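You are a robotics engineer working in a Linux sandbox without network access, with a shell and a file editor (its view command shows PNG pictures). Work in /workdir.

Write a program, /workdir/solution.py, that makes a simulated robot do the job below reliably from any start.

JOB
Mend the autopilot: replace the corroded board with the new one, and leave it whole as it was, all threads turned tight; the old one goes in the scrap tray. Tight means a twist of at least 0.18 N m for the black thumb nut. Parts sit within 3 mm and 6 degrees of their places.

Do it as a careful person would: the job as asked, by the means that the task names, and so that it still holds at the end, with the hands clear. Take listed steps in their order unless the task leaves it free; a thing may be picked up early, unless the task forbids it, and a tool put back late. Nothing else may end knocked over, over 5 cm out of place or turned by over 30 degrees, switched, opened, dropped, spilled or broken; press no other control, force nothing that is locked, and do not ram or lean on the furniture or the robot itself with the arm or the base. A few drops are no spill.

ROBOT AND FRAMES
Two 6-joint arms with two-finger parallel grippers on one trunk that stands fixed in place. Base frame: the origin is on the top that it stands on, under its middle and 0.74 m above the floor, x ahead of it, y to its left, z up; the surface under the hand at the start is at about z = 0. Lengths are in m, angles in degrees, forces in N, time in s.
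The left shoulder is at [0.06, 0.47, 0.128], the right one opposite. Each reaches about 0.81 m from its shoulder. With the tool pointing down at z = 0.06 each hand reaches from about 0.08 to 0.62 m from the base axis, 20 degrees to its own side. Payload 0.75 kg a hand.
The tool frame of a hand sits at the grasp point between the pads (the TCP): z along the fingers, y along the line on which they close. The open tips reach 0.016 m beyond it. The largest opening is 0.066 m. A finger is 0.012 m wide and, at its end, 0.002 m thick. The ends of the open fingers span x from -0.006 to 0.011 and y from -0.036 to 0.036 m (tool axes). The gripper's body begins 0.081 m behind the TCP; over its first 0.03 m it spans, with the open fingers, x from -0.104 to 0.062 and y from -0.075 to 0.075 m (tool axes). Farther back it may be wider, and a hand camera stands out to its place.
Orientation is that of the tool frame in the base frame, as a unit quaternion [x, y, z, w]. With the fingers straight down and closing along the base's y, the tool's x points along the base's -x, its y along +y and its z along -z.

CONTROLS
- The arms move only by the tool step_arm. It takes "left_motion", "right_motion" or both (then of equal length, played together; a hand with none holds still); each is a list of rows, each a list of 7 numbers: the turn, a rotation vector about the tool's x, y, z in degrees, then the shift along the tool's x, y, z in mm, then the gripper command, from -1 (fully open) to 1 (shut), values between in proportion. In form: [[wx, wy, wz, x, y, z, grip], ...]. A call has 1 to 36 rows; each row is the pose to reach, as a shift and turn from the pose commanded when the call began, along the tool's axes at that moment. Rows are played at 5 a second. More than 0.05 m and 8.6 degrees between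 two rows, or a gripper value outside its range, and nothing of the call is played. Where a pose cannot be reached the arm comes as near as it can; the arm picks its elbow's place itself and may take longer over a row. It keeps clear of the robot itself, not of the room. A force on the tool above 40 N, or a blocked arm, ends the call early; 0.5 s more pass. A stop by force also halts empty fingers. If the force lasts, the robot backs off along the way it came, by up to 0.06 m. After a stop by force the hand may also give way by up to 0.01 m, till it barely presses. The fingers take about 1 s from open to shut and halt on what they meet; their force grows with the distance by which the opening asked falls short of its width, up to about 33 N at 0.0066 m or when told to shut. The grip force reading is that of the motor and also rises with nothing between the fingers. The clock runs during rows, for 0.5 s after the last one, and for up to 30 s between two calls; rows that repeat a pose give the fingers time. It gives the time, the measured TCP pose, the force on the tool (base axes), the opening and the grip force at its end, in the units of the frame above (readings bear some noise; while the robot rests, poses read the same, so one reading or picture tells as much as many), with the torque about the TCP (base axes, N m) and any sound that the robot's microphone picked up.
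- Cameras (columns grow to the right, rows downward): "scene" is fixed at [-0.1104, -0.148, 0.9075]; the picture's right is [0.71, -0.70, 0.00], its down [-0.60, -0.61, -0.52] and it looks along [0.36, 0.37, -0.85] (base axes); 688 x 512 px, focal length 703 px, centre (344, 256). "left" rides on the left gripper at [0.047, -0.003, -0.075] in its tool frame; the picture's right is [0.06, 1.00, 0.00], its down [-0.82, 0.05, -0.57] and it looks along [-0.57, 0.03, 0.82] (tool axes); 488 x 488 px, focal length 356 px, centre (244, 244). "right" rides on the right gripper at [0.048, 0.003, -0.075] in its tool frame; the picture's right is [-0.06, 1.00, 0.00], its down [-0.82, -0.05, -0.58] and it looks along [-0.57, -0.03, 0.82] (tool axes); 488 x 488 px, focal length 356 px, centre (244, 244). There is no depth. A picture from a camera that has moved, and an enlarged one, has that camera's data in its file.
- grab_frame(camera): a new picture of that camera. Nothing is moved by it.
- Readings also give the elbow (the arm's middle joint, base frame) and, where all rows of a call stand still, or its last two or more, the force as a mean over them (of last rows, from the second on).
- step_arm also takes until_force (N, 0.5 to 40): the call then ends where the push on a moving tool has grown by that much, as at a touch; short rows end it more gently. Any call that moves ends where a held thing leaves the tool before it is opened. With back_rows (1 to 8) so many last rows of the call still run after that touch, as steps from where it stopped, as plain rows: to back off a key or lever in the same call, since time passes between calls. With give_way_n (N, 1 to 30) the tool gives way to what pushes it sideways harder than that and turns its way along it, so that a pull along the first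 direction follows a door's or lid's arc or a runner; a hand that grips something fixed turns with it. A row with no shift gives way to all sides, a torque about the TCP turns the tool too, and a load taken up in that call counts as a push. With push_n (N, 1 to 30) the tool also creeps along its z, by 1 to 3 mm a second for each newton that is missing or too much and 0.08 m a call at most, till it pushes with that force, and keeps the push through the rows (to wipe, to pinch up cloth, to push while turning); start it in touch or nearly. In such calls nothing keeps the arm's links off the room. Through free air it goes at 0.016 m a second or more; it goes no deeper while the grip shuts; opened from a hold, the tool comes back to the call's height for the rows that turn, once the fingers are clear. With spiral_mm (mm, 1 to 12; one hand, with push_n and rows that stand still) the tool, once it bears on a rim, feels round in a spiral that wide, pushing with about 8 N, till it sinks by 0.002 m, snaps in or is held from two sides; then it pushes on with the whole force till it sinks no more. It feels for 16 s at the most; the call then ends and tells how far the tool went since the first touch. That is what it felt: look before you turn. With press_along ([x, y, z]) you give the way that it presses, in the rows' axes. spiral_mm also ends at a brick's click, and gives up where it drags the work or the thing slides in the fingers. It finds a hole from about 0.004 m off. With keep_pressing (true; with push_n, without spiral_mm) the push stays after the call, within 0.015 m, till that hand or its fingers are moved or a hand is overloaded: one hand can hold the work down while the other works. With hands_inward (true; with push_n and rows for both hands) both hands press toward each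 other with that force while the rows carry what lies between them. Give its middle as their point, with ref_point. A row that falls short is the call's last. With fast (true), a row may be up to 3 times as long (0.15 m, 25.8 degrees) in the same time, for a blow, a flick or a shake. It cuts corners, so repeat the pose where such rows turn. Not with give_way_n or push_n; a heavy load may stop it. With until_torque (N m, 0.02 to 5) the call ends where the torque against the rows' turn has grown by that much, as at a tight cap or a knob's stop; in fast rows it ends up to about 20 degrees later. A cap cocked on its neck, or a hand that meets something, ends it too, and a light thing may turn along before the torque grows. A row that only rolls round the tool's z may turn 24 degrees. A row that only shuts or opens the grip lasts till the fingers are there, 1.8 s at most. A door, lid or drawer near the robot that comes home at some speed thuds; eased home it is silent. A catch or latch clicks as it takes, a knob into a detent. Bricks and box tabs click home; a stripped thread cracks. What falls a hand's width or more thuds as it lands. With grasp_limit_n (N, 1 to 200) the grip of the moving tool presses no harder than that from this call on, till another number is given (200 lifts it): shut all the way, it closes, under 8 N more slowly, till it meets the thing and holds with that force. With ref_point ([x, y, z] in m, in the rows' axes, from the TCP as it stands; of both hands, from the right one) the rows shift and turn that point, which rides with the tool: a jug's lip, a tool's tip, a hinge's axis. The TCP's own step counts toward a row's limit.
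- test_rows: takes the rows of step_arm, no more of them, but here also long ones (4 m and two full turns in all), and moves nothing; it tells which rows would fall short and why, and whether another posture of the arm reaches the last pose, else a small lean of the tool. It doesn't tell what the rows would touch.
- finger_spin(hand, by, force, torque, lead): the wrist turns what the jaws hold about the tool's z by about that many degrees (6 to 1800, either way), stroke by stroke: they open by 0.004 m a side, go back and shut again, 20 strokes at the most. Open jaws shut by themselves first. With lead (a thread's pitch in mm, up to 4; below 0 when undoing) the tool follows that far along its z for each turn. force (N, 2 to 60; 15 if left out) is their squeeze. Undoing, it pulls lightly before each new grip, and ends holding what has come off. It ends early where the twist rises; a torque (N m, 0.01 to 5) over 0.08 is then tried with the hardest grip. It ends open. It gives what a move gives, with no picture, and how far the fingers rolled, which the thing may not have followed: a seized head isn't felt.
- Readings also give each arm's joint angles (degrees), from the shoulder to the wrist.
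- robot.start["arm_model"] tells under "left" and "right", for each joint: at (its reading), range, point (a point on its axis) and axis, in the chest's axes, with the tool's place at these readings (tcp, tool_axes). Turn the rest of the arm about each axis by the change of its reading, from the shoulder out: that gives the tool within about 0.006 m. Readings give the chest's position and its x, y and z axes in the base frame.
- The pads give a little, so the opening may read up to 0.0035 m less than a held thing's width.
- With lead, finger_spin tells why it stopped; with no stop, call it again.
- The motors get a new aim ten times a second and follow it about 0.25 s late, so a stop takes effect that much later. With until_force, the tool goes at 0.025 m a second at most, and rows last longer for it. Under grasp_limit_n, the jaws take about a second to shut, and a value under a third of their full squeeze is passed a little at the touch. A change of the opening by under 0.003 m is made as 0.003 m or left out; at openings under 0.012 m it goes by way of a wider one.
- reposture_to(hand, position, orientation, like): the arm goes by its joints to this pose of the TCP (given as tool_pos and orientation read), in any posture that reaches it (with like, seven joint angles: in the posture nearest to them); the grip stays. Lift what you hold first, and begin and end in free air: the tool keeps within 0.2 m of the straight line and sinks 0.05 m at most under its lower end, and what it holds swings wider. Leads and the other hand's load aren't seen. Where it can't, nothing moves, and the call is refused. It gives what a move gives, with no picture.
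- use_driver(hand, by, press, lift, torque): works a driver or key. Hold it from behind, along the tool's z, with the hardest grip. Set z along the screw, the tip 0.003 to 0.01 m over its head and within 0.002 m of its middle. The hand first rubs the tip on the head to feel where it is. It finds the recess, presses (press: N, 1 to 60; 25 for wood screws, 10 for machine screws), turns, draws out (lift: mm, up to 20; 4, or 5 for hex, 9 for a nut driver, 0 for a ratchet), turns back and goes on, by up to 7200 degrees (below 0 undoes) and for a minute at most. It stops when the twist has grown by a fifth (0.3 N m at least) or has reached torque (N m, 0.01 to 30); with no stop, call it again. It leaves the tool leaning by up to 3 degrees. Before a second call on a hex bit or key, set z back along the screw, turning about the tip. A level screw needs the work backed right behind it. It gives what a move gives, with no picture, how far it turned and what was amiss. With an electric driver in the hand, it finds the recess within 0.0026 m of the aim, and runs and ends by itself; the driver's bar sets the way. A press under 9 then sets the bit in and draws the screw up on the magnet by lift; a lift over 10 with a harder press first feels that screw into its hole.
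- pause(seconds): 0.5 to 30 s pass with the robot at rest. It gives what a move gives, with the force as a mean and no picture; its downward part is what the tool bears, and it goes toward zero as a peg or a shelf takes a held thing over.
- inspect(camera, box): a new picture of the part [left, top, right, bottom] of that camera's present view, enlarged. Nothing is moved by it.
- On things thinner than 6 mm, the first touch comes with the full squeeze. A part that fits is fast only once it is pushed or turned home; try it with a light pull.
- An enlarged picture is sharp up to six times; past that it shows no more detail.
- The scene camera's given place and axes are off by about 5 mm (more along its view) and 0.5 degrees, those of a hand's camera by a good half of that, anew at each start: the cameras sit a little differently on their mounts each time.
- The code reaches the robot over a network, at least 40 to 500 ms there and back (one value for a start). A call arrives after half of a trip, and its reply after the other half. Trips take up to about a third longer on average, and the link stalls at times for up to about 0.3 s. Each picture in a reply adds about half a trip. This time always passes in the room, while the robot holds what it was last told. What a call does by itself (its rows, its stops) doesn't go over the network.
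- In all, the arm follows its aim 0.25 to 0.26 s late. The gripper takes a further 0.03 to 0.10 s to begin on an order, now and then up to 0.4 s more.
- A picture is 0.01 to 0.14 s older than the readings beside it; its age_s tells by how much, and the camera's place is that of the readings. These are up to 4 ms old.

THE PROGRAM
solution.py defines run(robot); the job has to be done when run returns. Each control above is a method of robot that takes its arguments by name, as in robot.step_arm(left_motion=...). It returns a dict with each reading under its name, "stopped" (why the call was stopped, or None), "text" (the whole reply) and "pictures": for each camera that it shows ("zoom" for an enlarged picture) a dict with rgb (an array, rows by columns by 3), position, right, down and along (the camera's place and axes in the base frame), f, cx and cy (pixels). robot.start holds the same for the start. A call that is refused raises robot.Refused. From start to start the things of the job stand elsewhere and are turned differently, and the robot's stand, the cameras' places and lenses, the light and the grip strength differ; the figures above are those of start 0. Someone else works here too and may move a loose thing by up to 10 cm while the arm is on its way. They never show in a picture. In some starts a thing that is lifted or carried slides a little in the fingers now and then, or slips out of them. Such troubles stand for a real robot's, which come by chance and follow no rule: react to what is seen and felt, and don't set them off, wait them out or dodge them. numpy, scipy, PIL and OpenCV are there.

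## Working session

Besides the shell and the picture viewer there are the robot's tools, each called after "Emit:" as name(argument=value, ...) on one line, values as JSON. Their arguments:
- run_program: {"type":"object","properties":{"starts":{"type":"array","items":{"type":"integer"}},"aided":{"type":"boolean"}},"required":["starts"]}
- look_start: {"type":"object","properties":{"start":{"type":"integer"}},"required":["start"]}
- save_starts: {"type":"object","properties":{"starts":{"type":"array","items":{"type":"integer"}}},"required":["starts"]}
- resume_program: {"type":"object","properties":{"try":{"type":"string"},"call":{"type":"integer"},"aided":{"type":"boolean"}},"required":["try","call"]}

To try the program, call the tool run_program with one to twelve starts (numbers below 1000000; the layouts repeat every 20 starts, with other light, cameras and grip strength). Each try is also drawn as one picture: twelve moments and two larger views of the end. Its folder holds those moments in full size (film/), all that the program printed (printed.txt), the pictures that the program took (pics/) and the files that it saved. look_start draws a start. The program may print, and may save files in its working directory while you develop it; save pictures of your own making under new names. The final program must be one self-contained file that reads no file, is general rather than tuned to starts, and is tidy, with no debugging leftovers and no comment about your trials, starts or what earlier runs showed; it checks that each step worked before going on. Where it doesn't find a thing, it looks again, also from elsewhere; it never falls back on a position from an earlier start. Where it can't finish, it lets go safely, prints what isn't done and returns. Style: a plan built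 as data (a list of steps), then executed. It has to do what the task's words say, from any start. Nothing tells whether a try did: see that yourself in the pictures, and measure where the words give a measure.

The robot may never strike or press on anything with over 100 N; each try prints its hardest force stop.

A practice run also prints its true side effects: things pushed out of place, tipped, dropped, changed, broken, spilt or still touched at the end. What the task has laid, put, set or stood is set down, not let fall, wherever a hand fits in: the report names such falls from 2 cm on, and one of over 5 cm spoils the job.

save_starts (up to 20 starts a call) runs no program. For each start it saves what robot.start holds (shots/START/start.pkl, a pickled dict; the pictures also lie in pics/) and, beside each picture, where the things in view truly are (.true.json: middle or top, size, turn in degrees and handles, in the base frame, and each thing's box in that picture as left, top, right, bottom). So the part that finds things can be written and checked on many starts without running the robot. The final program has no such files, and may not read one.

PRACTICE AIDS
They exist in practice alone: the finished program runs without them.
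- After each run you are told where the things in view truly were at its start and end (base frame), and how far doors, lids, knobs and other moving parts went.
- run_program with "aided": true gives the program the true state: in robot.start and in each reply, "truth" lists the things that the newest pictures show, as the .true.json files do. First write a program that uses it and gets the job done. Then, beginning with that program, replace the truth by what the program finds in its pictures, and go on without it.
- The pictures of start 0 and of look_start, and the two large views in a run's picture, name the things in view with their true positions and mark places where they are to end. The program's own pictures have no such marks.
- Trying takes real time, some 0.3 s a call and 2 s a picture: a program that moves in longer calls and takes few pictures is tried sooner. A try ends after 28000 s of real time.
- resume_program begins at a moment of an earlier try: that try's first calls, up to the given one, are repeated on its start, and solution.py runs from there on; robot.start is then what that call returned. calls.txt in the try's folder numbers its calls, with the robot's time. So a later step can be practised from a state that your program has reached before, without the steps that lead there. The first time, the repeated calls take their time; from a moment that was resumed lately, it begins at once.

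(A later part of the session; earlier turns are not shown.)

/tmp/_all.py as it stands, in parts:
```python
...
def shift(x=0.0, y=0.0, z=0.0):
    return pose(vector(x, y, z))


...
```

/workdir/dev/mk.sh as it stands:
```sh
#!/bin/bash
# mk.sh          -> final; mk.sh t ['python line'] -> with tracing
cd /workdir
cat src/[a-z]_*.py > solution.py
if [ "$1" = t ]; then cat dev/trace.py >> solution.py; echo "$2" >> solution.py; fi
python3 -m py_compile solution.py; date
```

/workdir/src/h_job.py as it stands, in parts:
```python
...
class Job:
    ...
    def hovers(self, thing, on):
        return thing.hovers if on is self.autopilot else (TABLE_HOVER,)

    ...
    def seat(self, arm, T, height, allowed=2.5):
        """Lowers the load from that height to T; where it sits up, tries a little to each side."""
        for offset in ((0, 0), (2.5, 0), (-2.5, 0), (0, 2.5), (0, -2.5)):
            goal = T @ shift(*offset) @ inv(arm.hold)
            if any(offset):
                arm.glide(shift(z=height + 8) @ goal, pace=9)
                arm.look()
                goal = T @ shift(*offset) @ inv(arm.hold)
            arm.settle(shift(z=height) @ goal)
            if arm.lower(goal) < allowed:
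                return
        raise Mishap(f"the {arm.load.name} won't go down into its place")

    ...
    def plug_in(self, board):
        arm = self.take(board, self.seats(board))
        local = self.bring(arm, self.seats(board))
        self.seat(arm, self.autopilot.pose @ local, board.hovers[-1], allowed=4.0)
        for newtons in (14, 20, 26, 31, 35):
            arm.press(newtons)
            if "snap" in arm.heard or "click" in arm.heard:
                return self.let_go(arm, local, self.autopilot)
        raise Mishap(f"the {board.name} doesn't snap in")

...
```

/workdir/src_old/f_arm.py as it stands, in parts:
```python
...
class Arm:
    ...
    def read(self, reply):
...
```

```bash
cd /workdir; python3 - <<'E'
import re
p='src/h_job.py';s=open(p).read()
s=s.replace("self.seat(arm, self.autopilot.pose @ local, board.hovers[-1], allowed=4.0)","self.seat(arm, self.autopilot.pose @ local @ shift(x=-1.5), 16, allowed=4.0)")
s=s.replace("for offset in ((0, 0), (2.5, 0), (-2.5, 0), (0, 2.5), (0, -2.5)):","for offset in ((0, 0), (-2.5, 0), (2.5, 0), (0, -2.5), (0, 2.5)):")
open(p,'w').write(s)
E
bash dev/mk.sh t; df -h /workdir | tail -1; du -sh runs
```

```text
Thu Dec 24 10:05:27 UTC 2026
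/dev/vda        252G  2.7G   79G   4% /
466M	runs
```

Emit:
run_program(starts=[20,27,34], aided=true)

```text
start 20: the program ran to its end; ended at 866 s after 347 calls; force stops 0; side effects: none; picture: runs/018_start20/film.png
truly, at the start (base frame, m): autopilot cover middle [0.36, 0.05, 0.07], turned -90.0 degrees; new board middle [0.283, -0.166, 0.038], turned -73.0 degrees; black thumb nut middle [0.36, 0.126, 0.112], turned -90.0 degrees; black thumb nut middle [0.36, -0.026, 0.112], turned -90.0 degrees; scrap tray top [0.276, 0.384, 0.004], turned -70.0 degrees; board stand middle [0.283, -0.166, 0.008], turned -73.0 degrees; scrap tray middle [0.276, 0.384, 0.018], turned -70.0 degrees; leaflet middle [0.602, 0.049, 0.133], turned -109.0 degrees
truly, at the end (base frame, m): autopilot cover middle [0.36, 0.05, 0.07], turned -91.0 degrees; black thumb nut middle [0.36, 0.126, 0.112], turned -32.0 degrees; black thumb nut middle [0.36, -0.026, 0.112], turned -9.0 degrees; corroded board middle [0.276, 0.383, 0.037], turned -39.0 degrees; scrap tray top [0.276, 0.384, 0.004], turned -70.0 degrees; scrap tray middle [0.276, 0.384, 0.018], turned -70.0 degrees; board stand middle [0.283, -0.166, 0.008], turned -73.0 degrees
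l -153 twist 0.15 op 26.2 [365.1 -16.7 124.4] 3.6
[274]   roll -145 twist 0.14 op 26.2 [365.3 -16.9 124.4] -0.5
[278]     ! ['stopped in row 2 (right hand): the torque grew by the amount asked; the commanded pose is now the measured one']
[278]   roll -156 twist -0.18 op 26.6 [364.1 -17.5 124.4] -0.7
[282]   roll -153 twist 0.21 op 27.0 [363.8 -17.7 124.6] 1.1
[283]   roll -145 twist 0.28 op 26.6 [363.7 -17.6 124.7] -0.1
[284]   roll -137 twist 0.22 op 26.2 [363.4 -17.6 124.7] 0.5
[285]   roll -129 twist 0.36 op 26.2 [363.7 -17.4 124.7] 0.0
[286]   roll -121 twist 0.46 op 26.2 [364.2 -17.2 124.7] 1.3
[288] STEP 12 screw the left nut on tight t 711.6 wall 587
[289]   choose left nut left lean 0 yaw -150
[293]   find left nut left True 0.73,0.69/47 0.75,0.69/48 0.21,0.14/10 0.17,0.13/8 agr 1.00 [190.2  59.5   0. ] 120 moved [ 0.2 -0.5 -0.3] err [ 0.2 -0.3  0. ] yaw -71 tilt 0
[296]   find left nut left True 0.66,0.61/62 0.66,0.62/62 0.17,0.12/10 0.18,0.11/9 agr 0.89 [190.6  59.3   0. ] 120 moved [ 0.3 -0.2  0.2] err [ 0.5 -0.5  0. ] yaw -71 tilt 0
[299]   lift left nut miss [-0.2  0.9  0.5  0.   0.2  0.3] op 26.2
[302]   hold left nut 0.68,0.62/75 [ 0.7 -0.1 -0.2  0.   0.1  0. ] err [-0.4 -0.   0.3] yaw -71 tilt 0
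[302]   bearings left True 0.67,0.65/252 [-0.3 -0.3  0.  -0.   0.1  0.3] at [361.4 134.1 167.1]
[304]   hold left nut 0.66,0.61/73 [ 0.3 -0.  -0.5  0.   0.1  0. ] err [-1.  -0.   0.5] yaw -71 tilt 0
[304]   bearings left True 0.68,0.66/271 [ 0.   0.   0.1 -0.  -0.   0. ] at [364.2 134.2 144.8]
[305]   roll -159 twist -0.12 op 26.2 [365.4 135.7 141.7] 1.2
[309]   lower from [ 0.9  0.3 15.9 -0.1 -0.2 -0.2] to [ 0.3 -0.7  1.  -0.4 -0.4 -0.1] push 12.7
[310]   press 5 [-0.9, 0.1, 2.6] [ 0.1 -0.1 -0.   0.1 -0.1 -0. ]
[311]   roll 160 twist 0.08 op 26.2 [363.7 134.7 128.8] 3.1
[317]   roll 160 twist 0.09 op 26.2 [364.9 134.3 128.2] 0.1
[321]   roll 159 twist 0.10 op 27.0 [363.7 134.8 126.4] 0.3
[325]   roll 159 twist 0.09 op 26.2 [363.2 134.8 125.6] 2.0
[329]   roll 159 twist 0.09 op 26.6 [364.2 134.6 124.5] -1.0
[333]   roll 160 twist 0.06 op 26.6 [362.7 135.3 122.3] 1.4
[337]     ! ['stopped in row 14 (left hand): the torque grew by the amount asked; the commanded pose is now the measured one']
[337]   roll 107 twist -0.28 op 26.2 [363.  134.7 122.2] 0.7
[341]   roll -153 twist 0.42 op 26.2 [363.5 135.2 121.9] 1.0
[342]   roll -145 twist 0.42 op 26.2 [363.5 135.2 122. ] -0.6
[344] STEP 13 take the hands clear t 855.9 wall 697
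[347] DONE 866.0 wall 702

start 27: the program ran to its end; ended at 803 s after 333 calls; force stops 0; side effects: none; picture: runs/018_start27/film.png
truly, at the start (base frame, m): autopilot cover middle [0.21, -0.1, 0.07], turned -90.0 degrees; new board middle [0.05, -0.274, 0.038], turned -83.0 degrees; black thumb nut middle [0.21, -0.024, 0.112], turned -90.0 degrees; black thumb nut middle [0.21, -0.176, 0.112], turned -90.0 degrees; scrap tray top [0.187, 0.279, 0.004], turned -102.0 degrees; leaflet middle [0.472, -0.099, 0.133], turned -78.0 degrees; scrap tray middle [0.187, 0.279, 0.018], turned -102.0 degrees; board stand middle [0.05, -0.274, 0.008], turned -83.0 degrees
truly, at the end (base frame, m): autopilot cover middle [0.21, -0.101, 0.07], turned -90.0 degrees; black thumb nut middle [0.21, -0.024, 0.112], turned -57.0 degrees; black thumb nut middle [0.21, -0.176, 0.112], turned -69.0 degrees; corroded board middle [0.185, 0.275, 0.037], turned -72.0 degrees; scrap tray top [0.187, 0.279, 0.004], turned -102.0 degrees; scrap tray middle [0.187, 0.279, 0.018], turned -102.0 degrees; board stand middle [0.051, -0.274, 0.008], turned -83.0 degrees; leaflet middle [0.472, -0.099, 0.133], turned -78.0 degrees
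7
[252]   roll 159 twist 0.06 op 27.0 [ 206.1 -166.5  126.7] 0.6
[256]   roll 159 twist 0.07 op 26.2 [ 206.  -166.5  125.5] -0.1
[260]   roll 160 twist 0.08 op 27.0 [ 206.2 -167.4  124.5] -0.6
[264]   roll 159 twist 0.05 op 26.2 [ 206.2 -167.3  123.4] 1.3
[268]     ! ['stopped in row 13 (right hand): the torque grew by the amount asked; the commanded pose is now the measured on']
[268]   roll 103 twist -0.24 op 26.2 [ 206.2 -168.   122.9] 0.8
[272]   roll -153 twist 0.28 op 27.0 [ 205.9 -167.6  123.1] 0.5
[273]   roll -146 twist 0.40 op 27.0 [ 205.9 -167.7  123.1] 1.4
[274]   roll -137 twist 0.39 op 27.0 [ 206.1 -167.6  123.1] -0.1
[276] STEP 12 screw the left nut on tight t 667.6 wall 560
[277]   choose left nut left lean 0 yaw -30
[281]   find left nut left True 0.73,0.69/50 0.74,0.70/51 0.00,0.00/0 agr 1.00 [221.3 119.9   0. ] -120 moved [ 1.3 -0.1  0. ] err [-1.2  2.   0. ] yaw -72 tilt 0
[284]   find left nut left True 0.70,0.66/70 0.70,0.67/71 0.19,0.12/12 agr 1.00 [221.  120.4   0. ] -121 moved [-0.2  0.5 -0.5] err [-1.4  2.5  0. ] yaw -73 tilt 0
[286]   lift left nut miss [-0.7  0.7 -1.5  0.1  0.1 -0.7] op 26.2
[289]   hold left nut 0.66,0.60/80 [-0.3 -0.1  0.6 -0.  -0.6  0. ] err [ 0.   0.5 -0.7] yaw -73 tilt 1
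[289]   bearings left True 0.60,0.56/233 [-0.3  0.5  0.1  0.   0.   0. ] at [207.1 -12.9 166. ]
[291]   hold left nut 0.59,0.57/71 [ 0.   0.  -0.1 -0.  -0.2 -0. ] err [-0.4  0.9 -0. ] yaw -73 tilt 1
[291]   bearings left True 0.58,0.53/246 [-0.1 -0.1  0.1 -0.   0.   0. ] at [206.9 -15.2 143.6]
[292]   roll -159 twist -0.11 op 26.2 [207. -16. 139.] 1.0
[295]   lower from [-0.3 -0.1 14.   0.3  0.3 -0.3] to [-0.  -0.1 -0.1 -0.3 -0.2  0.1] push 2.3
[296]   press 5 [1.7, -5.3, 5.9] [ 0.  0.  0.  0.  0. -0.]
[297]   roll 159 twist 0.11 op 26.2 [207.6 -16.9 127. ] 1.3
[303]   roll 159 twist 0.14 op 26.6 [208.1 -17.  127. ] -0.4
[307]   roll 159 twist 0.11 op 26.2 [207.5 -16.8 126.3] 0.7
[311]   roll 159 twist 0.09 op 26.2 [207.4 -16.6 124.6] -0.1
[315]   roll 159 twist 0.10 op 27.0 [207.4 -16.3 123.6] -0.6
[319]   roll 159 twist 0.12 op 26.2 [206.7 -15.7 123.3] 0.4
[323]     ! ['stopped in row 14 (left hand): the torque grew by the amount asked; the commanded pose is now the measured one']
[323]   roll 111 twist -0.40 op 26.2 [204.9 -15.3 122.5] -0.1
[327]   roll -153 twist 0.39 op 26.2 [206.7 -15.3 123. ] 0.0
[328]   roll -145 twist 0.48 op 26.2 [206.6 -15.5 123. ] 0.2
[330] STEP 13 take the hands clear t 794.2 wall 656
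[333] DONE 802.9 wall 661

start 34: the program ran to its end; ended at 778 s after 339 calls; force stops 0; side effects: none; picture: runs/018_start34/film.png
truly, at the start (base frame, m): autopilot cover middle [0.31, 0.15, 0.07], turned -90.0 degrees; new board middle [0.361, -0.025, 0.038], turned -95.0 degrees; black thumb nut middle [0.31, 0.226, 0.112], turned -90.0 degrees; black thumb nut middle [0.31, 0.074, 0.112], turned -90.0 degrees; scrap tray top [0.313, 0.49, 0.004], turned -64.0 degrees; scrap tray middle [0.313, 0.49, 0.018], turned -64.0 degrees; leaflet middle [0.587, 0.193, 0.133], turned -85.0 degrees
truly, at the end (base frame, m): autopilot cover middle [0.31, 0.15, 0.07], turned -89.0 degrees; black thumb nut middle [0.31, 0.226, 0.112], turned -33.0 degrees; black thumb nut middle [0.31, 0.074, 0.112], turned -41.0 degrees; corroded board middle [0.314, 0.492, 0.037], turned -154.0 degrees; scrap tray top [0.313, 0.49, 0.004], turned -64.0 degrees; scrap tray middle [0.313, 0.49, 0.018], turned -64.0 degrees; leaflet middle [0.587, 0.193, 0.133], turned -85.0 degrees
ed one']
[268]   roll 97 twist -0.19 op 26.2 [326.3  86.3 122.2] 0.0
[272]   roll -153 twist 0.29 op 26.8 [325.2  86.1 122.2] -0.1
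[273]   roll -145 twist 0.29 op 26.8 [325.3  86.1 122.4] 0.8
[274]   roll -137 twist 0.28 op 26.6 [325.2  86.5 122.5] 0.4
[275]   roll -129 twist 0.24 op 26.2 [325.2  86.3 122.7] -1.4
[276]   roll -121 twist 0.48 op 26.2 [325.1  86.3 122.7] -0.3
[278] STEP 12 screw the left nut on tight t 634.0 wall 546
[279]   choose left nut left lean 0 yaw -150
[283]   find left nut left True 0.78,0.71/50 0.77,0.70/49 0.18,0.12/8 0.18,0.10/7 agr 1.00 [158.5 149.4   0. ] 120 moved [-1.5 -0.6  0.2] err [-1.5 -1.3  0. ] yaw -72 tilt 0
[286]   find left nut left True 0.64,0.56/61 0.65,0.57/62 0.07,0.08/4 agr 1.00 [158.  150.4   0. ] 120 moved [-0.6  1.1 -0. ] err [-2.1 -0.2  0. ] yaw -72 tilt 0
[288]   lift left nut miss [-0.7  0.7 -0.7  0.2  0.  -0.1] op 26.2
[291]   hold left nut 0.67,0.62/73 [-0.3 -0.   0.2 -0.1 -0.8 -0. ] err [ 0.4  0.2 -0.9] yaw -72 tilt 0
[291]   bearings left True 0.66,0.64/251 [ 0.5 -0.5  0.1 -0.1 -0.1 -0.2] at [326.9 237.3 164.3]
[293]   hold left nut 0.60,0.56/65 [-0.  -0.   0.2  0.   0.3  0. ] err [ 0.1  0.  -0.1] yaw -72 tilt 1
[293]   bearings left True 0.65,0.63/259 [ 0.4 -0.  -0.   0.1 -0.  -0. ] at [326.7 237.5 144. ]
[294]   roll -160 twist -0.08 op 26.2 [325.5 238.5 142.5] 0.9
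[297]   lower from [-0.1 -0.  14.5  0.1 -0.1 -0. ] to [-0.1 -0.2 -0.9  0.  -0.1 -0. ] push 12.4
[298]   press 5 [1.1, -2.1, 3.3] [-0.  -0.   0.1 -0.1 -0.1 -0. ]
[299]   roll 160 twist 0.11 op 26.2 [326.5 237.8 127.8] -0.6
[305]   roll 160 twist 0.06 op 26.6 [326.1 238.  127.8] -0.9
[309]   roll 159 twist 0.10 op 26.8 [326.3 237.9 127.3] 0.1
[313]   roll 159 twist 0.12 op 26.2 [327.7 237.1 126.4] -0.9
[317]   roll 159 twist 0.05 op 26.8 [326.8 237.2 124.8] 3.1
[321]   roll 160 twist 0.12 op 26.4 [326.2 237.9 123.4] 0.1
[325]     ! ['stopped in row 13 (left hand): the torque grew by the amount asked; the commanded pose is now the measured one']
[325]   roll 97 twist -0.18 op 26.2 [326.7 238.  122.4] 0.3
[329]   roll -154 twist 0.25 op 26.8 [326.1 237.7 122.4] 0.3
[330]   roll -146 twist 0.34 op 26.8 [326.1 237.8 122.4] 0.3
[331]   roll -138 twist 0.26 op 26.6 [326.  237.7 122.4] 0.6
[332]   roll -130 twist 0.33 op 26.2 [326.  237.8 122.4] 1.1
[333]   roll -122 twist 0.39 op 26.2 [326.1 237.9 122.4] 0.0
[334]   roll -114 twist 0.50 op 26.2 [326.1 238.  122.4] -0.9
[336] STEP 13 take the hands clear t 768.8 wall 652
[339] DONE 777.5 wall 657
```

View /workdir/runs/018_start20/film.png

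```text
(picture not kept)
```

```bash
cd /workdir/runs; grep -v ' roll ' 018_start20/printed.txt | cut -c1-190
```

```text
[0] STEP 0 find the things t 0.0 wall 1
[0]   find autopilot scene True 0.67,0.66/128 0.63,0.62/124 0.64,0.60/121 agr 0.67 [364.1  58.8   0. ] 0 moved  err [  0.   0. -16.] yaw 0 tilt 0
[0]   find leaflet scene True 0.70,0.69/277 0.70,0.69/277 0.60,0.53/236 agr 1.00 [606.8  56.4   0. ] -19 moved  err [   0.7   -1.4 -133. ] yaw 0 tilt 0
[0]   find tray scene True 0.87,0.77/68 0.27,0.26/22 0.84,0.75/65 agr 1.00 [278.9 390.9   0. ] 20 moved  err [-1.1 -1.9 -0.5] yaw 0 tilt 0
[0]   find stand scene False 
[3]   find autopilot scene False 0.62,0.58/119
[3]   find leaflet scene True 0.72,0.71/282 0.72,0.71/283 0.26,0.26/25 agr 1.00 [606.5  56.3   0. ] -19 moved [-0.2 -0.1 -0.1] 
[3]   find tray scene True 0.87,0.77/68 0.83,0.75/65 0.28,0.26/23 agr 1.00 [279. 391.   0.] 21 moved [0.1 0.1 0.1] err [-1.1 -1.8 -0.5] yaw 1 tilt 0
[3]   find stand scene True 0.83,0.75/54 0.48,0.46/31 0.41,0.39/27 agr 0.65 [ 289.8 -154.9    0. ] 16 moved  err [ 2.7  2.2 -0.5] yaw -1 tilt 0
[4]   bearings left True 0.82,0.79/224 [-0.4  4.9  0.4 -2.9 -0.   3.7] at [268.9 414.1 291.6]
[5]   bearings right True 0.73,0.67/167 [ 4.9 11.2  0.6  2.6  0.7  5.2] at [ 275.3 -398.2  290.7]
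[5] STEP 1 undo the left nut and lay it aside t 16.4 wall 25
[6]   choose left nut left lean 0 yaw -90
[8]   bearings left True 0.76,0.72/355 [-7.3 -3.7 -0.8 -0.4  0.   0.2] at [358.4 131.9 210.6]
[11]   bearings left True 0.72,0.69/395 [-0.1 -0.4 -0.1  0.1  0.  -0. ] at [362.  134.5 149.6]
[43]   lift left nut miss [-0.5  0.8  2.2  0.8  0.3  0. ] op 26.2
[47]   hold left nut 0.70,0.63/78 [ 0.1  0.1 -1.3  0.3 -0.2  0. ] err [-0.4 -1.3 -0.8] yaw -72 tilt 1
[47]   bearings left False  [ 0.  0.  0. -0.  0. -0.] at [190.   58.8  67.6]
[50]   lower from [-0.3  0.3 44.2  0.2  0.  -0.1] to [ 0.2 -0.3 -1.  -0.2 -0.1 -0.1] push 11.8
[53] STEP 2 undo the right nut and lay it aside t 141.4 wall 131
[54]   choose right nut right lean 0 yaw 90
[57]   bearings right True 0.69,0.66/278 [17.4 -3.8  1.3 -0.1  0.1  0.2] at [356.  -59.7 214.5]
[60]   bearings right True 0.67,0.66/339 [ 0.5  0.3 -0.4  0.  -0.1  0.1] at [364.5 -17.1 150.4]
[93]   lift right nut miss [ 1.1  1.   7.3  0.2 -0.2  0. ] op 26.6
[96]   hold right nut 0.70,0.62/73 [ 0.8 -0.1 -5.4  0.1 -0.3  0. ] err [ 0.8 -2.9 -0.1] yaw -75 tilt 0
[96]   bearings right False  [ 0.  0.  0. -0.  0. -0.] at [187.  -60.7  69.3]
[99]   lower from [-0.   0.1 45.5  0.1  0.1  0. ] to [ 0.5  1.5 -0.5  0.2 -0.  -0.3] push 13.6
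[102] STEP 3 lift off the cover t 266.7 wall 228
[103]   choose cover right lean 40 yaw 90
[106]   bearings right True 0.73,0.72/189 [ 0.5 -0.1  0.4  0.  -0.4 -0.1] at [366.4  -2.4 193.4]
[109]   bearings right True 0.74,0.69/401 [ 0.5  0.4  0.1 -0.   0.2 -0.1] at [363.2  57.5 156. ]
[111]   lift cover miss [ 1.1 -0.1 -0.8 -0.2 -0.1  0.2] op 13.7
[114]   hold cover 0.78,0.51/256 [ 1.2  0.1 -0.8  0.2  0.   0.3] err [4.1 0.1 0.4] yaw 1 tilt 0
[114]   bearings right False  [ 0.  0.  0.  0. -0. -0.] at [ 460.6 -335.   152.6]
[117]   lower from [ 0.4  0.3 45.4  0.3  0.1  0. ] to [ 1.1  0.2 -0.1  0.5 -0.3 -0.5] push 6.6
[120] STEP 4 lift off the bar t 308.9 wall 258
[121]   choose bar left lean 10 yaw -90
[125]   bearings left True 0.81,0.77/604 [ 0.3  0.4  0.6 -0.1  0.1  0.1] at [363.4  72.1 194.4]
[128]   bearings left True 0.79,0.75/638 [-0.4 -0.4 -0.2 -0.   0.  -0.1] at [365.8  55.5 134.7]
[130]   lift bar miss [ 0.3  0.2 -0.6  0.  -0.2 -0.2] op 14.8
[133]   hold bar 0.73,0.72/274 [ 0.3 -0.   0.1 -0.  -0.1 -0.3] err [-0.6 -0.6 -0.8] yaw 0 tilt 1
[133]   bearings left False  [ 0.  0.  0.  0. -0. -0.] at [158.1 176.8  66.6]
[136]     ! ['stopped in row 13 (left hand): the force on the tool changed by as much as was asked; the commanded pose now l']
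[136]   lower from [ 0.1 -0.4 45.   0.   0.2  0.1] to [ 0.2 -1.4 -0.1 -0.3 -0.3  0.2] push 1.6
[139] STEP 5 pick out the corroded board t 354.0 wall 288
[140]   choose old board left lean 15 yaw 0
[143]   bearings left True 0.79,0.72/530 [ 0.3  0.2  0.3 -0.3 -0.2  0.2] at [344.4  59.9 177.7]
[143] STEP 6 put the corroded board in the tray t 364.0 wall 297
[144]   choose old board left lean 15 yaw 0
[145]   bearings left True 0.78,0.72/519 [-0. -0. -0.  0. -0.  0.] at [344.4  59.9 177.7]
[148]   bearings left True 0.76,0.70/506 [-0.3 -0.  -0.1  0.1 -0.  -0.1] at [365.9  58.6 115.7]
[150]   lift old board miss [ 0.4  0.4 -0.5  0.   0.   0.1] op 10.6
[151]     ! ['heard: pop']
[153]   hold old board 0.77,0.63/112 [ 0.2  0.1  7.5 -0.1 -1.5 -0.2] err [-2.2  0.7 -0.9] yaw 1 tilt 0
[153]   find tray left True 0.83,0.73/101 0.84,0.72/105 0.25,0.22/27 agr 0.91 [279.4 392.2   0. ] 21 moved [0.4 1.1 0.4] err [-0.7 -0.6 -0.5] yaw 1 tilt 0
[155]     ! ['stopped in row 14 (left hand): the force on the tool changed by as much as was asked; the commanded pose now l']
[155]   lower from [-0.4  0.7 45.2  0.1 -0.4 -0.2] to [ 1.5  0.   0.2  0.  -0.7  0.4] push 0.8
[158] STEP 7 see which way round the new board stands t 398.4 wall 325
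[159]   choose new board right lean 38 yaw 16
[163]   find stand right True 0.80,0.78/151 0.21,0.14/56 0.17,0.17/36 agr 0.93 [ 289.8 -157.3    0. ] 17 moved [-0.  -2.3  1.5] err [ 2.7 -0.1 -0.5] yaw 0 tilt 0
[163] STEP 8 plug in the new board t 414.4 wall 338
[164]   choose new board right lean 38 yaw 17
[165]   find stand right True 0.82,0.79/156 0.82,0.79/154 0.58,0.27/109 0.20,0.17/38 agr 0.93 [ 290.2 -157.3    0. ] 17 moved [ 0.4  0.  -0.1] err [ 3.1 -0.1 -0.5] yaw 0 tilt 0
[168]   find stand right True 0.79,0.77/183 0.38,0.31/89 0.19,0.18/44 agr 0.75 [ 289.8 -157.2    0. ] 17 moved [-0.4  0.   0.1] err [ 2.7 -0.1 -0.5] yaw 0 tilt 0
[171]   lift new board miss [ 0.4 -1.  -1.3 -0.   0.  -0.3] op 10.6
[174]   hold new board 0.73,0.68/110 [ 0.5  1.  -1.2 -0.9  0.2  0.3] err [-0.5  0.3 -0.7] yaw 1 tilt 1
[174]   bearings right True 0.75,0.67/171 [ 0.5  0.   0.4 -0.1 -0.2  0.3] at [362.9  57.8 167.7]
[176]   hold new board 0.77,0.70/116 [-1.  -0.   1.2  0.1 -0.6 -0. ] err [1.4 0.1 0.1] yaw 1 tilt 0
[176]   bearings right True 0.72,0.68/308 [ 0.2 -0.4 -0.4  0.  -0.2 -0. ] at [362.5  59.5 110.1]
[180]   lower from [ 0.  -0.4 15.5 -0.2 -0.   0.1] to [ 2.5 -0.1  0.5  0.  -0.5 -0.2] push 4.6
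[181]   press 14 [0.8, 1.8, 11.6] [ 0.  -0.1 -0.1  0.1 -0.  -0.1]
[182]     ! ['heard: snap']
[182]   press 20 [2.7, 7.8, 20.3] [ 0.   0.1 -1.2 -0.  -0.   0.1]
[185] STEP 9 put the bar back t 462.7 wall 384
[186]   choose bar left lean 10 yaw -135
[190]   find bar left True 0.82,0.73/174 0.81,0.77/171 0.83,0.70/174 0.50,0.06/111 agr 1.00 [161.2 179.8   0. ] -45 moved [ 1.2 -0.2  0.1] err [0.2 1.  0. ] yaw 0 tilt 0
[193]   find bar left True 0.81,0.80/258 0.69,0.25/199 0.81,0.80/258 0.41,0.04/116 agr 1.00 [161.2 178.9   0. ] -45 moved [-0.  -1.   0.1] err [0.1 0.1 0. ] yaw 0 tilt 0
[195]   lift bar miss [-1.5 -0.1  0.5 -0.1  0.3 -0.1] op 14.8
[198]   hold bar 0.76,0.75/270 [-0.9 -0.   2.7 -0.   0.6 -0.2] err [ 0.2 -0.4  0.8] yaw 1 tilt 0
[198]   bearings left True 0.82,0.66/340 [-0.1  0.1  0.1  0.   0.   0. ] at [366.2  58.  163.7]
[200]   hold bar 0.76,0.74/269 [-0.1  0.   0.  -0.  -0.   0. ] err [-0.6 -0.6  0.3] yaw 0 tilt 0
[200]   bearings left True 0.82,0.68/340 [-0.   0.1  0.1  0.   0.1 -0. ] at [362.5  55.7 141.2]
[202]   lower from [ 0.2  0.8 33.   0.1  0.1  0. ] to [ 0.2 -0.7  0.4 -0.1 -0.  -0.3] push 10.0
[205] STEP 10 put the cover back t 512.0 wall 433
[206]   choose cover right lean 40 yaw 90
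[210]   find cover right True 0.72,0.71/185 0.71,0.70/180 0.35,0.07/85 0.20,0.11/44 agr 1.00 [ 461.2 -328.7    0. ] 0 moved [ 1.2  1.3 -0.4] err [4.1 0.5 0. ] yaw 1 tilt 0
[213]   find cover right True 0.68,0.13/314 0.59,0.17/169 0.42,0.16/84 0.15,0.09/33 agr 1.00 [ 460.9 -329.3    0. ] -1 moved [-0.3 -0.6 -0.4] err [ 3.8 -0.1  0. ] yaw 0 tilt 0
[215]   lift cover miss [-0.3  0.6 -0.7  0.1 -0.2 -0.1] op 13.7
[218]   hold cover 0.78,0.62/225 [-2.3 -0.   2.   0.  -0.3 -0.3] err [-0.   1.3 -0.1] yaw 0 tilt 0
[218]   bearings right False  [ 0.  0.  0. -0. -0. -0.] at [366.1  57.2 239.1]
[221]   lower from [ -0.4   0.7 111.4   0.    0.2   0. ] to [-0.3  0.4 -0.1  0.8 -0.2 -0.5] push 4.3
[224] STEP 11 screw the right nut on tight t 569.9 wall 479
[225]   choose right nut right lean 0 yaw 60
[228]   find right nut right True 0.75,0.68/48 0.78,0.72/50 0.43,0.38/14 agr 1.00 [190.2 -58.3   0. ] -120 moved [0.2 1.7 0.1] err [ 1.1 -2.1 -0. ] yaw -77 tilt 0
[231]   find right nut right True 0.71,0.67/68 0.71,0.67/68 0.45,0.39/17 0.36,0.31/18 agr 1.00 [190.2 -57.7   0. ] -120 moved [-0.   0.6  0. ] err [ 1.1 -1.5 -0. ] yaw -77 tilt 0
[233]   lift right nut miss [ 0.2 -1.  -0.2 -0.2  0.1 -0.3] op 26.2
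[236]   hold right nut 0.68,0.65/72 [-0.3  0.1  0.6 -0.  -0.6  0. ] err [-0.1 -0.  -0.6] yaw -77 tilt 0
[236]   bearings right True 0.71,0.67/248 [ 0.6 -0.3 -0.   0.   0.   0.3] at [365.7 -18.4 165.3]
[238]   hold right nut 0.62,0.55/66 [-0.3 -0.   0.3  0.  -0.4 -0. ] err [ 0.8  0.2 -0.6] yaw -76 tilt 0
[238]   bearings right True 0.67,0.65/243 [ 0.2 -0.2  0.   0.   0.   0. ] at [364.3 -18.3 144.7]
[241]   lower from [-0.7 -0.2 14.1 -0.1  0.1  0.1] to [-0.3 -0.7 -1.2  0.4 -0.5  0.1] push 4.0
[242]   press 5 [4.6, 7.4, 7.1] [-0.1 -0.  -0.   0.3 -0.3  0.1]
[269]     ! ['stopped in row 12 (right hand): the torque grew by the amount asked; the commanded pose is now the measured on']
[278]     ! ['stopped in row 2 (right hand): the torque grew by the amount asked; the commanded pose is now the measured one']
[288] STEP 12 screw the left nut on tight t 711.6 wall 587
[289]   choose left nut left lean 0 yaw -150
[293]   find left nut left True 0.73,0.69/47 0.75,0.69/48 0.21,0.14/10 0.17,0.13/8 agr 1.00 [190.2  59.5   0. ] 120 moved [ 0.2 -0.5 -0.3] err [ 0.2 -0.3  0. ] yaw -71 tilt 0
[296]   find left nut left True 0.66,0.61/62 0.66,0.62/62 0.17,0.12/10 0.18,0.11/9 agr 0.89 [190.6  59.3   0. ] 120 moved [ 0.3 -0.2  0.2] err [ 0.5 -0.5  0. ] yaw -71 tilt 0
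[299]   lift left nut miss [-0.2  0.9  0.5  0.   0.2  0.3] op 26.2
[302]   hold left nut 0.68,0.62/75 [ 0.7 -0.1 -0.2  0.   0.1  0. ] err [-0.4 -0.   0.3] yaw -71 tilt 0
[302]   bearings left True 0.67,0.65/252 [-0.3 -0.3  0.  -0.   0.1  0.3] at [361.4 134.1 167.1]
[304]   hold left nut 0.66,0.61/73 [ 0.3 -0.  -0.5  0.   0.1  0. ] err [-1.  -0.   0.5] yaw -71 tilt 0
[304]   bearings left True 0.68,0.66/271 [ 0.   0.   0.1 -0.  -0.   0. ] at [364.2 134.2 144.8]
[309]   lower from [ 0.9  0.3 15.9 -0.1 -0.2 -0.2] to [ 0.3 -0.7  1.  -0.4 -0.4 -0.1] push 12.7
[310]   press 5 [-0.9, 0.1, 2.6] [ 0.1 -0.1 -0.   0.1 -0.1 -0. ]
[337]     ! ['stopped in row 14 (left hand): the torque grew by the amount asked; the commanded pose is now the measured one']
[344] STEP 13 take the hands clear t 855.9 wall 697
[347] DONE 866.0 wall 702
```

```bash
cd /workdir/runs; for r in 018_start27 018_start34; do echo == $r; grep -E '^  |lower|press|!|choose|False|hold' $r/printed.txt | grep -v 'bearings.*False  \[' | cut -c1-150; done
```

```text
== 018_start27
[6]   choose left nut left lean 0 yaw -60
[46]   hold left nut 0.72,0.64/82 [ 0.6 -0.1 -3.1 -0.1  3.1 -0. ] err [-1.5  0.3  0.4] yaw -72 tilt 1
[48]   lower from [-0.5  0.4 45.  -0.1  0.3 -0. ] to [ 1.   0.   0.6 -0.3  0.   0.1] push 14.1
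[52]   choose right nut right lean 0 yaw 90
[94]   hold right nut 0.69,0.61/75 [ 1.2  0.  -3.7  0.1  3.1 -0. ] err [-1.5  0.1 -0.4] yaw -72 tilt 1
[96]     ! ['stopped in row 14 (right hand): the force on the tool changed by as much as was asked; the commanded pose now ']
[96]   lower from [-0.8  0.  44.9  0.  -0.1  0.4] to [ 1.2 -1.9 -0.6 -0.4  0.1 -0.5] push -0.4
[100]   choose cover left lean 30 yaw -90
[112]   hold cover 0.62,0.55/277 [ 3.1  0.2  8.  -0.4 -0.1 -0.3] err [-2.2  0.4  0.1] yaw 1 tilt 1
[114]   lower from [-0.  -0.2 43.9  0.2 -0.  -0. ] to [ 0.8 -1.  -0.2 -0.2 -0.5  0.4] push 8.3
[118]   choose bar right lean 0 yaw 90
[130]   hold bar 0.76,0.75/272 [-1.1  0.1  0.1 -0.1  0.5 -0.1] err [-1.2  1.1 -1.1] yaw -1 tilt 0
[132]     ! ['stopped in row 13 (right hand): the force on the tool changed by as much as was asked; the commanded pose now ']
[132]   lower from [ 0.1  0.5 44.4  0.4 -0.   0.3] to [ 0.2 -0.6 -0.5 -0.  -0.2 -0.5] push 4.5
[136]   choose old board right lean 15 yaw 0
[140]   choose old board left lean 45 yaw 0
[154]     ! ['heard: pop']
[156]   hold old board 0.62,0.60/98 [-1.1  0.7  1.  -0.8 -0.8  0.2] err [0.3 1.3 0.3] yaw -0 tilt 1
[158]   lower from [ 0.4 -0.6 44.8  0.1  0.2  0.5] to [ 1.  -2.1 -0.7  0.  -0.6 -0.5] push 14.1
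[162]   choose new board right lean 8 yaw 6
[166]   choose new board right lean 8 yaw 7
[175]   hold new board 0.69,0.67/136 [ 1.5 -0.4 -0.7  0.4  0.8 -0.2] err [-0.8 -0.1 -0. ] yaw 0 tilt 0
[177]   hold new board 0.69,0.65/136 [ 0.4  0.1 -0.4 -0.   0.3 -0.2] err [-1.8  0.5  0.1] yaw 0 tilt 1
[179]   lower from [-0.3 -0.5 15.7  0.2  0.   0.2] to [ 0.2  1.7  1.5  0.8 -0.2  0.4] push 15.2
[180]   press 14 [0.1, 0.5, 15.3] [ 0.1 -0.2 -0.1  0.1  0.   0.2]
[181]     ! ['heard: snap']
[181]   press 20 [0.5, 3.2, 19.7] [ 0.4 -1.1 -1.1 -0.2 -0.1 -0. ]
[185]   choose bar right lean 0 yaw 90
[196]   hold bar 0.77,0.76/271 [-0.8  0.1  1.  -0.   0.5  0.1] err [ 0.1 -0.1  1.2] yaw 0 tilt 0
[198]   hold bar 0.76,0.75/268 [-0.4  0.   0.  -0.   0.3  0. ] err [ 0.1 -0.5  1.2] yaw -0 tilt 1
[199]   lower from [-0.1  0.6 33.5 -0.1 -0.1 -0.1] to [ 0.4  0.1  1.1  0.2 -0.2  0. ] push 13.9
[203]   choose cover left lean 30 yaw -90
[215]   hold cover 0.71,0.56/284 [-0.3 -0.5 -0.   0.5 -0.3 -0. ] err [-0.3 -0.6  0.6] yaw -0 tilt 0
[219]   lower from [  0.4   0.7 108.4   0.6   0.3   0.1] to [-0.2 -1.1  0.7 -0.2 -0.4 -0.4] push 5.0
[223]   choose right nut right lean 0 yaw 0
[235]   hold right nut 0.69,0.65/76 [ 0.3 -0.1  0.6  0.2  1.6 -0. ] err [-0.  -0.6 -0.3] yaw -74 tilt 0
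[237]   hold right nut 0.65,0.56/70 [-0.2 -0.   0.2 -0.  -0.9 -0. ] err [ 0.2  0.7 -0.6] yaw -74 tilt 2
[240]   lower from [ 0.6 -0.2 13.6  0.2  0.2  0.1] to [-0.5  0.5 -0.7  0.4  0.1  0.2] push 13.4
[241]   press 5 [-0.2, 0.9, 1.7] [ 0.  0.  0.  0. -0. -0.]
[268]     ! ['stopped in row 13 (right hand): the torque grew by the amount asked; the commanded pose is now the measured on']
[277]   choose left nut left lean 0 yaw -30
[289]   hold left nut 0.66,0.60/80 [-0.3 -0.1  0.6 -0.  -0.6  0. ] err [ 0.   0.5 -0.7] yaw -73 tilt 1
[291]   hold left nut 0.59,0.57/71 [ 0.   0.  -0.1 -0.  -0.2 -0. ] err [-0.4  0.9 -0. ] yaw -73 tilt 1
[295]   lower from [-0.3 -0.1 14.   0.3  0.3 -0.3] to [-0.  -0.1 -0.1 -0.3 -0.2  0.1] push 2.3
[296]   press 5 [1.7, -5.3, 5.9] [ 0.  0.  0.  0.  0. -0.]
[323]     ! ['stopped in row 14 (left hand): the torque grew by the amount asked; the commanded pose is now the measured one']
== 018_start34
[6]   choose left nut left lean 0 yaw -90
[47]   hold left nut 0.73,0.67/78 [ 0.6  0.1 -2.8 -0.1  0.5  0. ] err [-0.3 -1.1  1. ] yaw -72 tilt 1
[50]   lower from [-0.2  0.9 44.7  0.1 -0.1 -0.3] to [-1.5 -0.9  0.1 -0.2  0.  -0.3] push 14.6
[54]   choose right nut left lean 0 yaw 60
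[97]   hold right nut 0.66,0.59/71 [ 1.6 -0.  -3.4 -0.2  2.1 -0. ] err [-1.5 -0.5  1. ] yaw -72 tilt 1
[99]   lower from [ 0.5  0.1 44.8  0.3 -0.3 -0. ] to [-0.1 -1.3  0.6 -0.4 -0.3 -0.4] push 11.6
[103]   choose cover left lean 40 yaw -90
[114]   hold cover 0.80,0.47/259 [-1.  -0.5  0.4  0.5 -0.4 -0.1] err [-2.  -0.8  1.4] yaw -1 tilt 0
[116]   lower from [ 0.6  0.6 43.7  0.2 -0.   0.3] to [-0.7  0.1  3.7 -0.5 -0.1 -0.2] push -0.2
[120]   choose bar left lean 0 yaw -90
[131]   hold bar 0.79,0.78/277 [-0.3 -0.  -0.5  0.   0.5 -0.2] err [-1.1 -1.5  2.1] yaw -1 tilt 0
[134]     ! ['stopped in row 13 (left hand): the force on the tool changed by as much as was asked; the commanded pose now l']
[134]   lower from [ 0.1  0.4 44.   0.1 -0.1  0.2] to [-0.7 -1.2  1.9 -0.1  0.  -0.1] push 0.5
[138]   choose old board left lean 15 yaw 0
[142]   choose old board left lean 15 yaw 0
[149]     ! ['heard: pop']
[151]   hold old board 0.71,0.61/128 [-0.6 -0.1  1.2  0.1 -0.2 -0.2] err [ 2.1  0.6 -1.4] yaw -1 tilt 1
[153]   lower from [-0.6 -0.3 44.   0.3 -0.   0.5] to [ 1.6  0.6 -1.3 -0.1 -0.7  0.2] push 14.0
[157]   choose new board left lean 23 yaw -5
[162]   choose new board left lean 23 yaw -5
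[171]   hold new board 0.70,0.64/117 [-0.6 -0.6  0.7  0.6 -0.6  0.2] err [ 1.   0.1 -0.4] yaw -0 tilt 0
[173]   hold new board 0.71,0.68/122 [ 1.5  0.1 -1.4 -0.3  0.9 -0.1] err [-0.5 -0.8 -0.2] yaw -1 tilt 1
[177]   lower from [ 0.7 -0.5 16.7 -0.  -0.3  0. ] to [ 1.4 -0.4  1.2 -0.3 -0.7 -0. ] push 13.9
[178]   press 14 [1.8, -2.7, 12.4] [-0.2  0.5  0.  -0.1 -0.1 -0. ]
[179]   press 20 [2.7, -6.0, 18.2] [-0.5  0.2  0.   0.  -0.1 -0.1]
[180]     ! ['heard: snap']
[180]   press 26 [5.3, -9.2, 23.2] [-0.  -0.1 -0.9 -0.2  0.  -0.2]
[184]   choose bar left lean 0 yaw -135
[195]   hold bar 0.77,0.75/263 [-1.  -0.  -0.1  0.   0.5  0.2] err [0.1 0.3 1.4] yaw -1 tilt 0
[197]   hold bar 0.77,0.75/263 [-0.4 -0.   0.1  0.   0.1 -0. ] err [-0.1  0.7  1.3] yaw -0 tilt 0
[199]   lower from [ 0.1 -0.5 33.3 -0.2  0.   0.1] to [ 0.6  0.2  0.8 -0.5 -0.3  0.2] push 13.0
[203]   choose cover left lean 40 yaw -90
[214]   hold cover 0.81,0.50/236 [-0.9 -0.2  1.1  0.2 -0.1 -0.2] err [-0.2 -0.8  0.2] yaw -1 tilt 0
[217]   lower from [  0.4   0.5 112.4  -0.   -0.2   0.3] to [ 0.  -0.3 -0.3 -0.4 -0.   0.3] push 6.1
[221]   choose right nut left lean 0 yaw -150
[235]   hold right nut 0.68,0.63/71 [-0.3 -0.1 -0.5 -0.1 -0.5  0. ] err [-0.6 -0.6  0.3] yaw -72 tilt 0
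[237]   hold right nut 0.62,0.53/67 [-0.3  0.1  0.3 -0.  -0.5 -0. ] err [-1.3 -0.4 -0.2] yaw -72 tilt 0
[240]   lower from [ 0.3  0.7 14.6  0.1  0.2  0.1] to [-0.1 -0.1 -0.1 -0.2  0.2  0. ] push 12.1
[241]   press 5 [0.0, -1.3, 5.0] [ 0.  -0.   0.1  0.  -0.   0. ]
[268]     ! ['stopped in row 12 (left hand): the torque grew by the amount asked; the commanded pose is now the measured one']
[279]   choose left nut left lean 0 yaw -150
[291]   hold left nut 0.67,0.62/73 [-0.3 -0.   0.2 -0.1 -0.8 -0. ] err [ 0.4  0.2 -0.9] yaw -72 tilt 0
[293]   hold left nut 0.60,0.56/65 [-0.  -0.   0.2  0.   0.3  0. ] err [ 0.1  0.  -0.1] yaw -72 tilt 1
[297]   lower from [-0.1 -0.  14.5  0.1 -0.1 -0. ] to [-0.1 -0.2 -0.9  0.  -0.1 -0. ] push 12.4
[298]   press 5 [1.1, -2.1, 3.3] [-0.  -0.   0.1 -0.1 -0.1 -0. ]
[325]     ! ['stopped in row 13 (left hand): the torque grew by the amount asked; the commanded pose is now the measured one']
```

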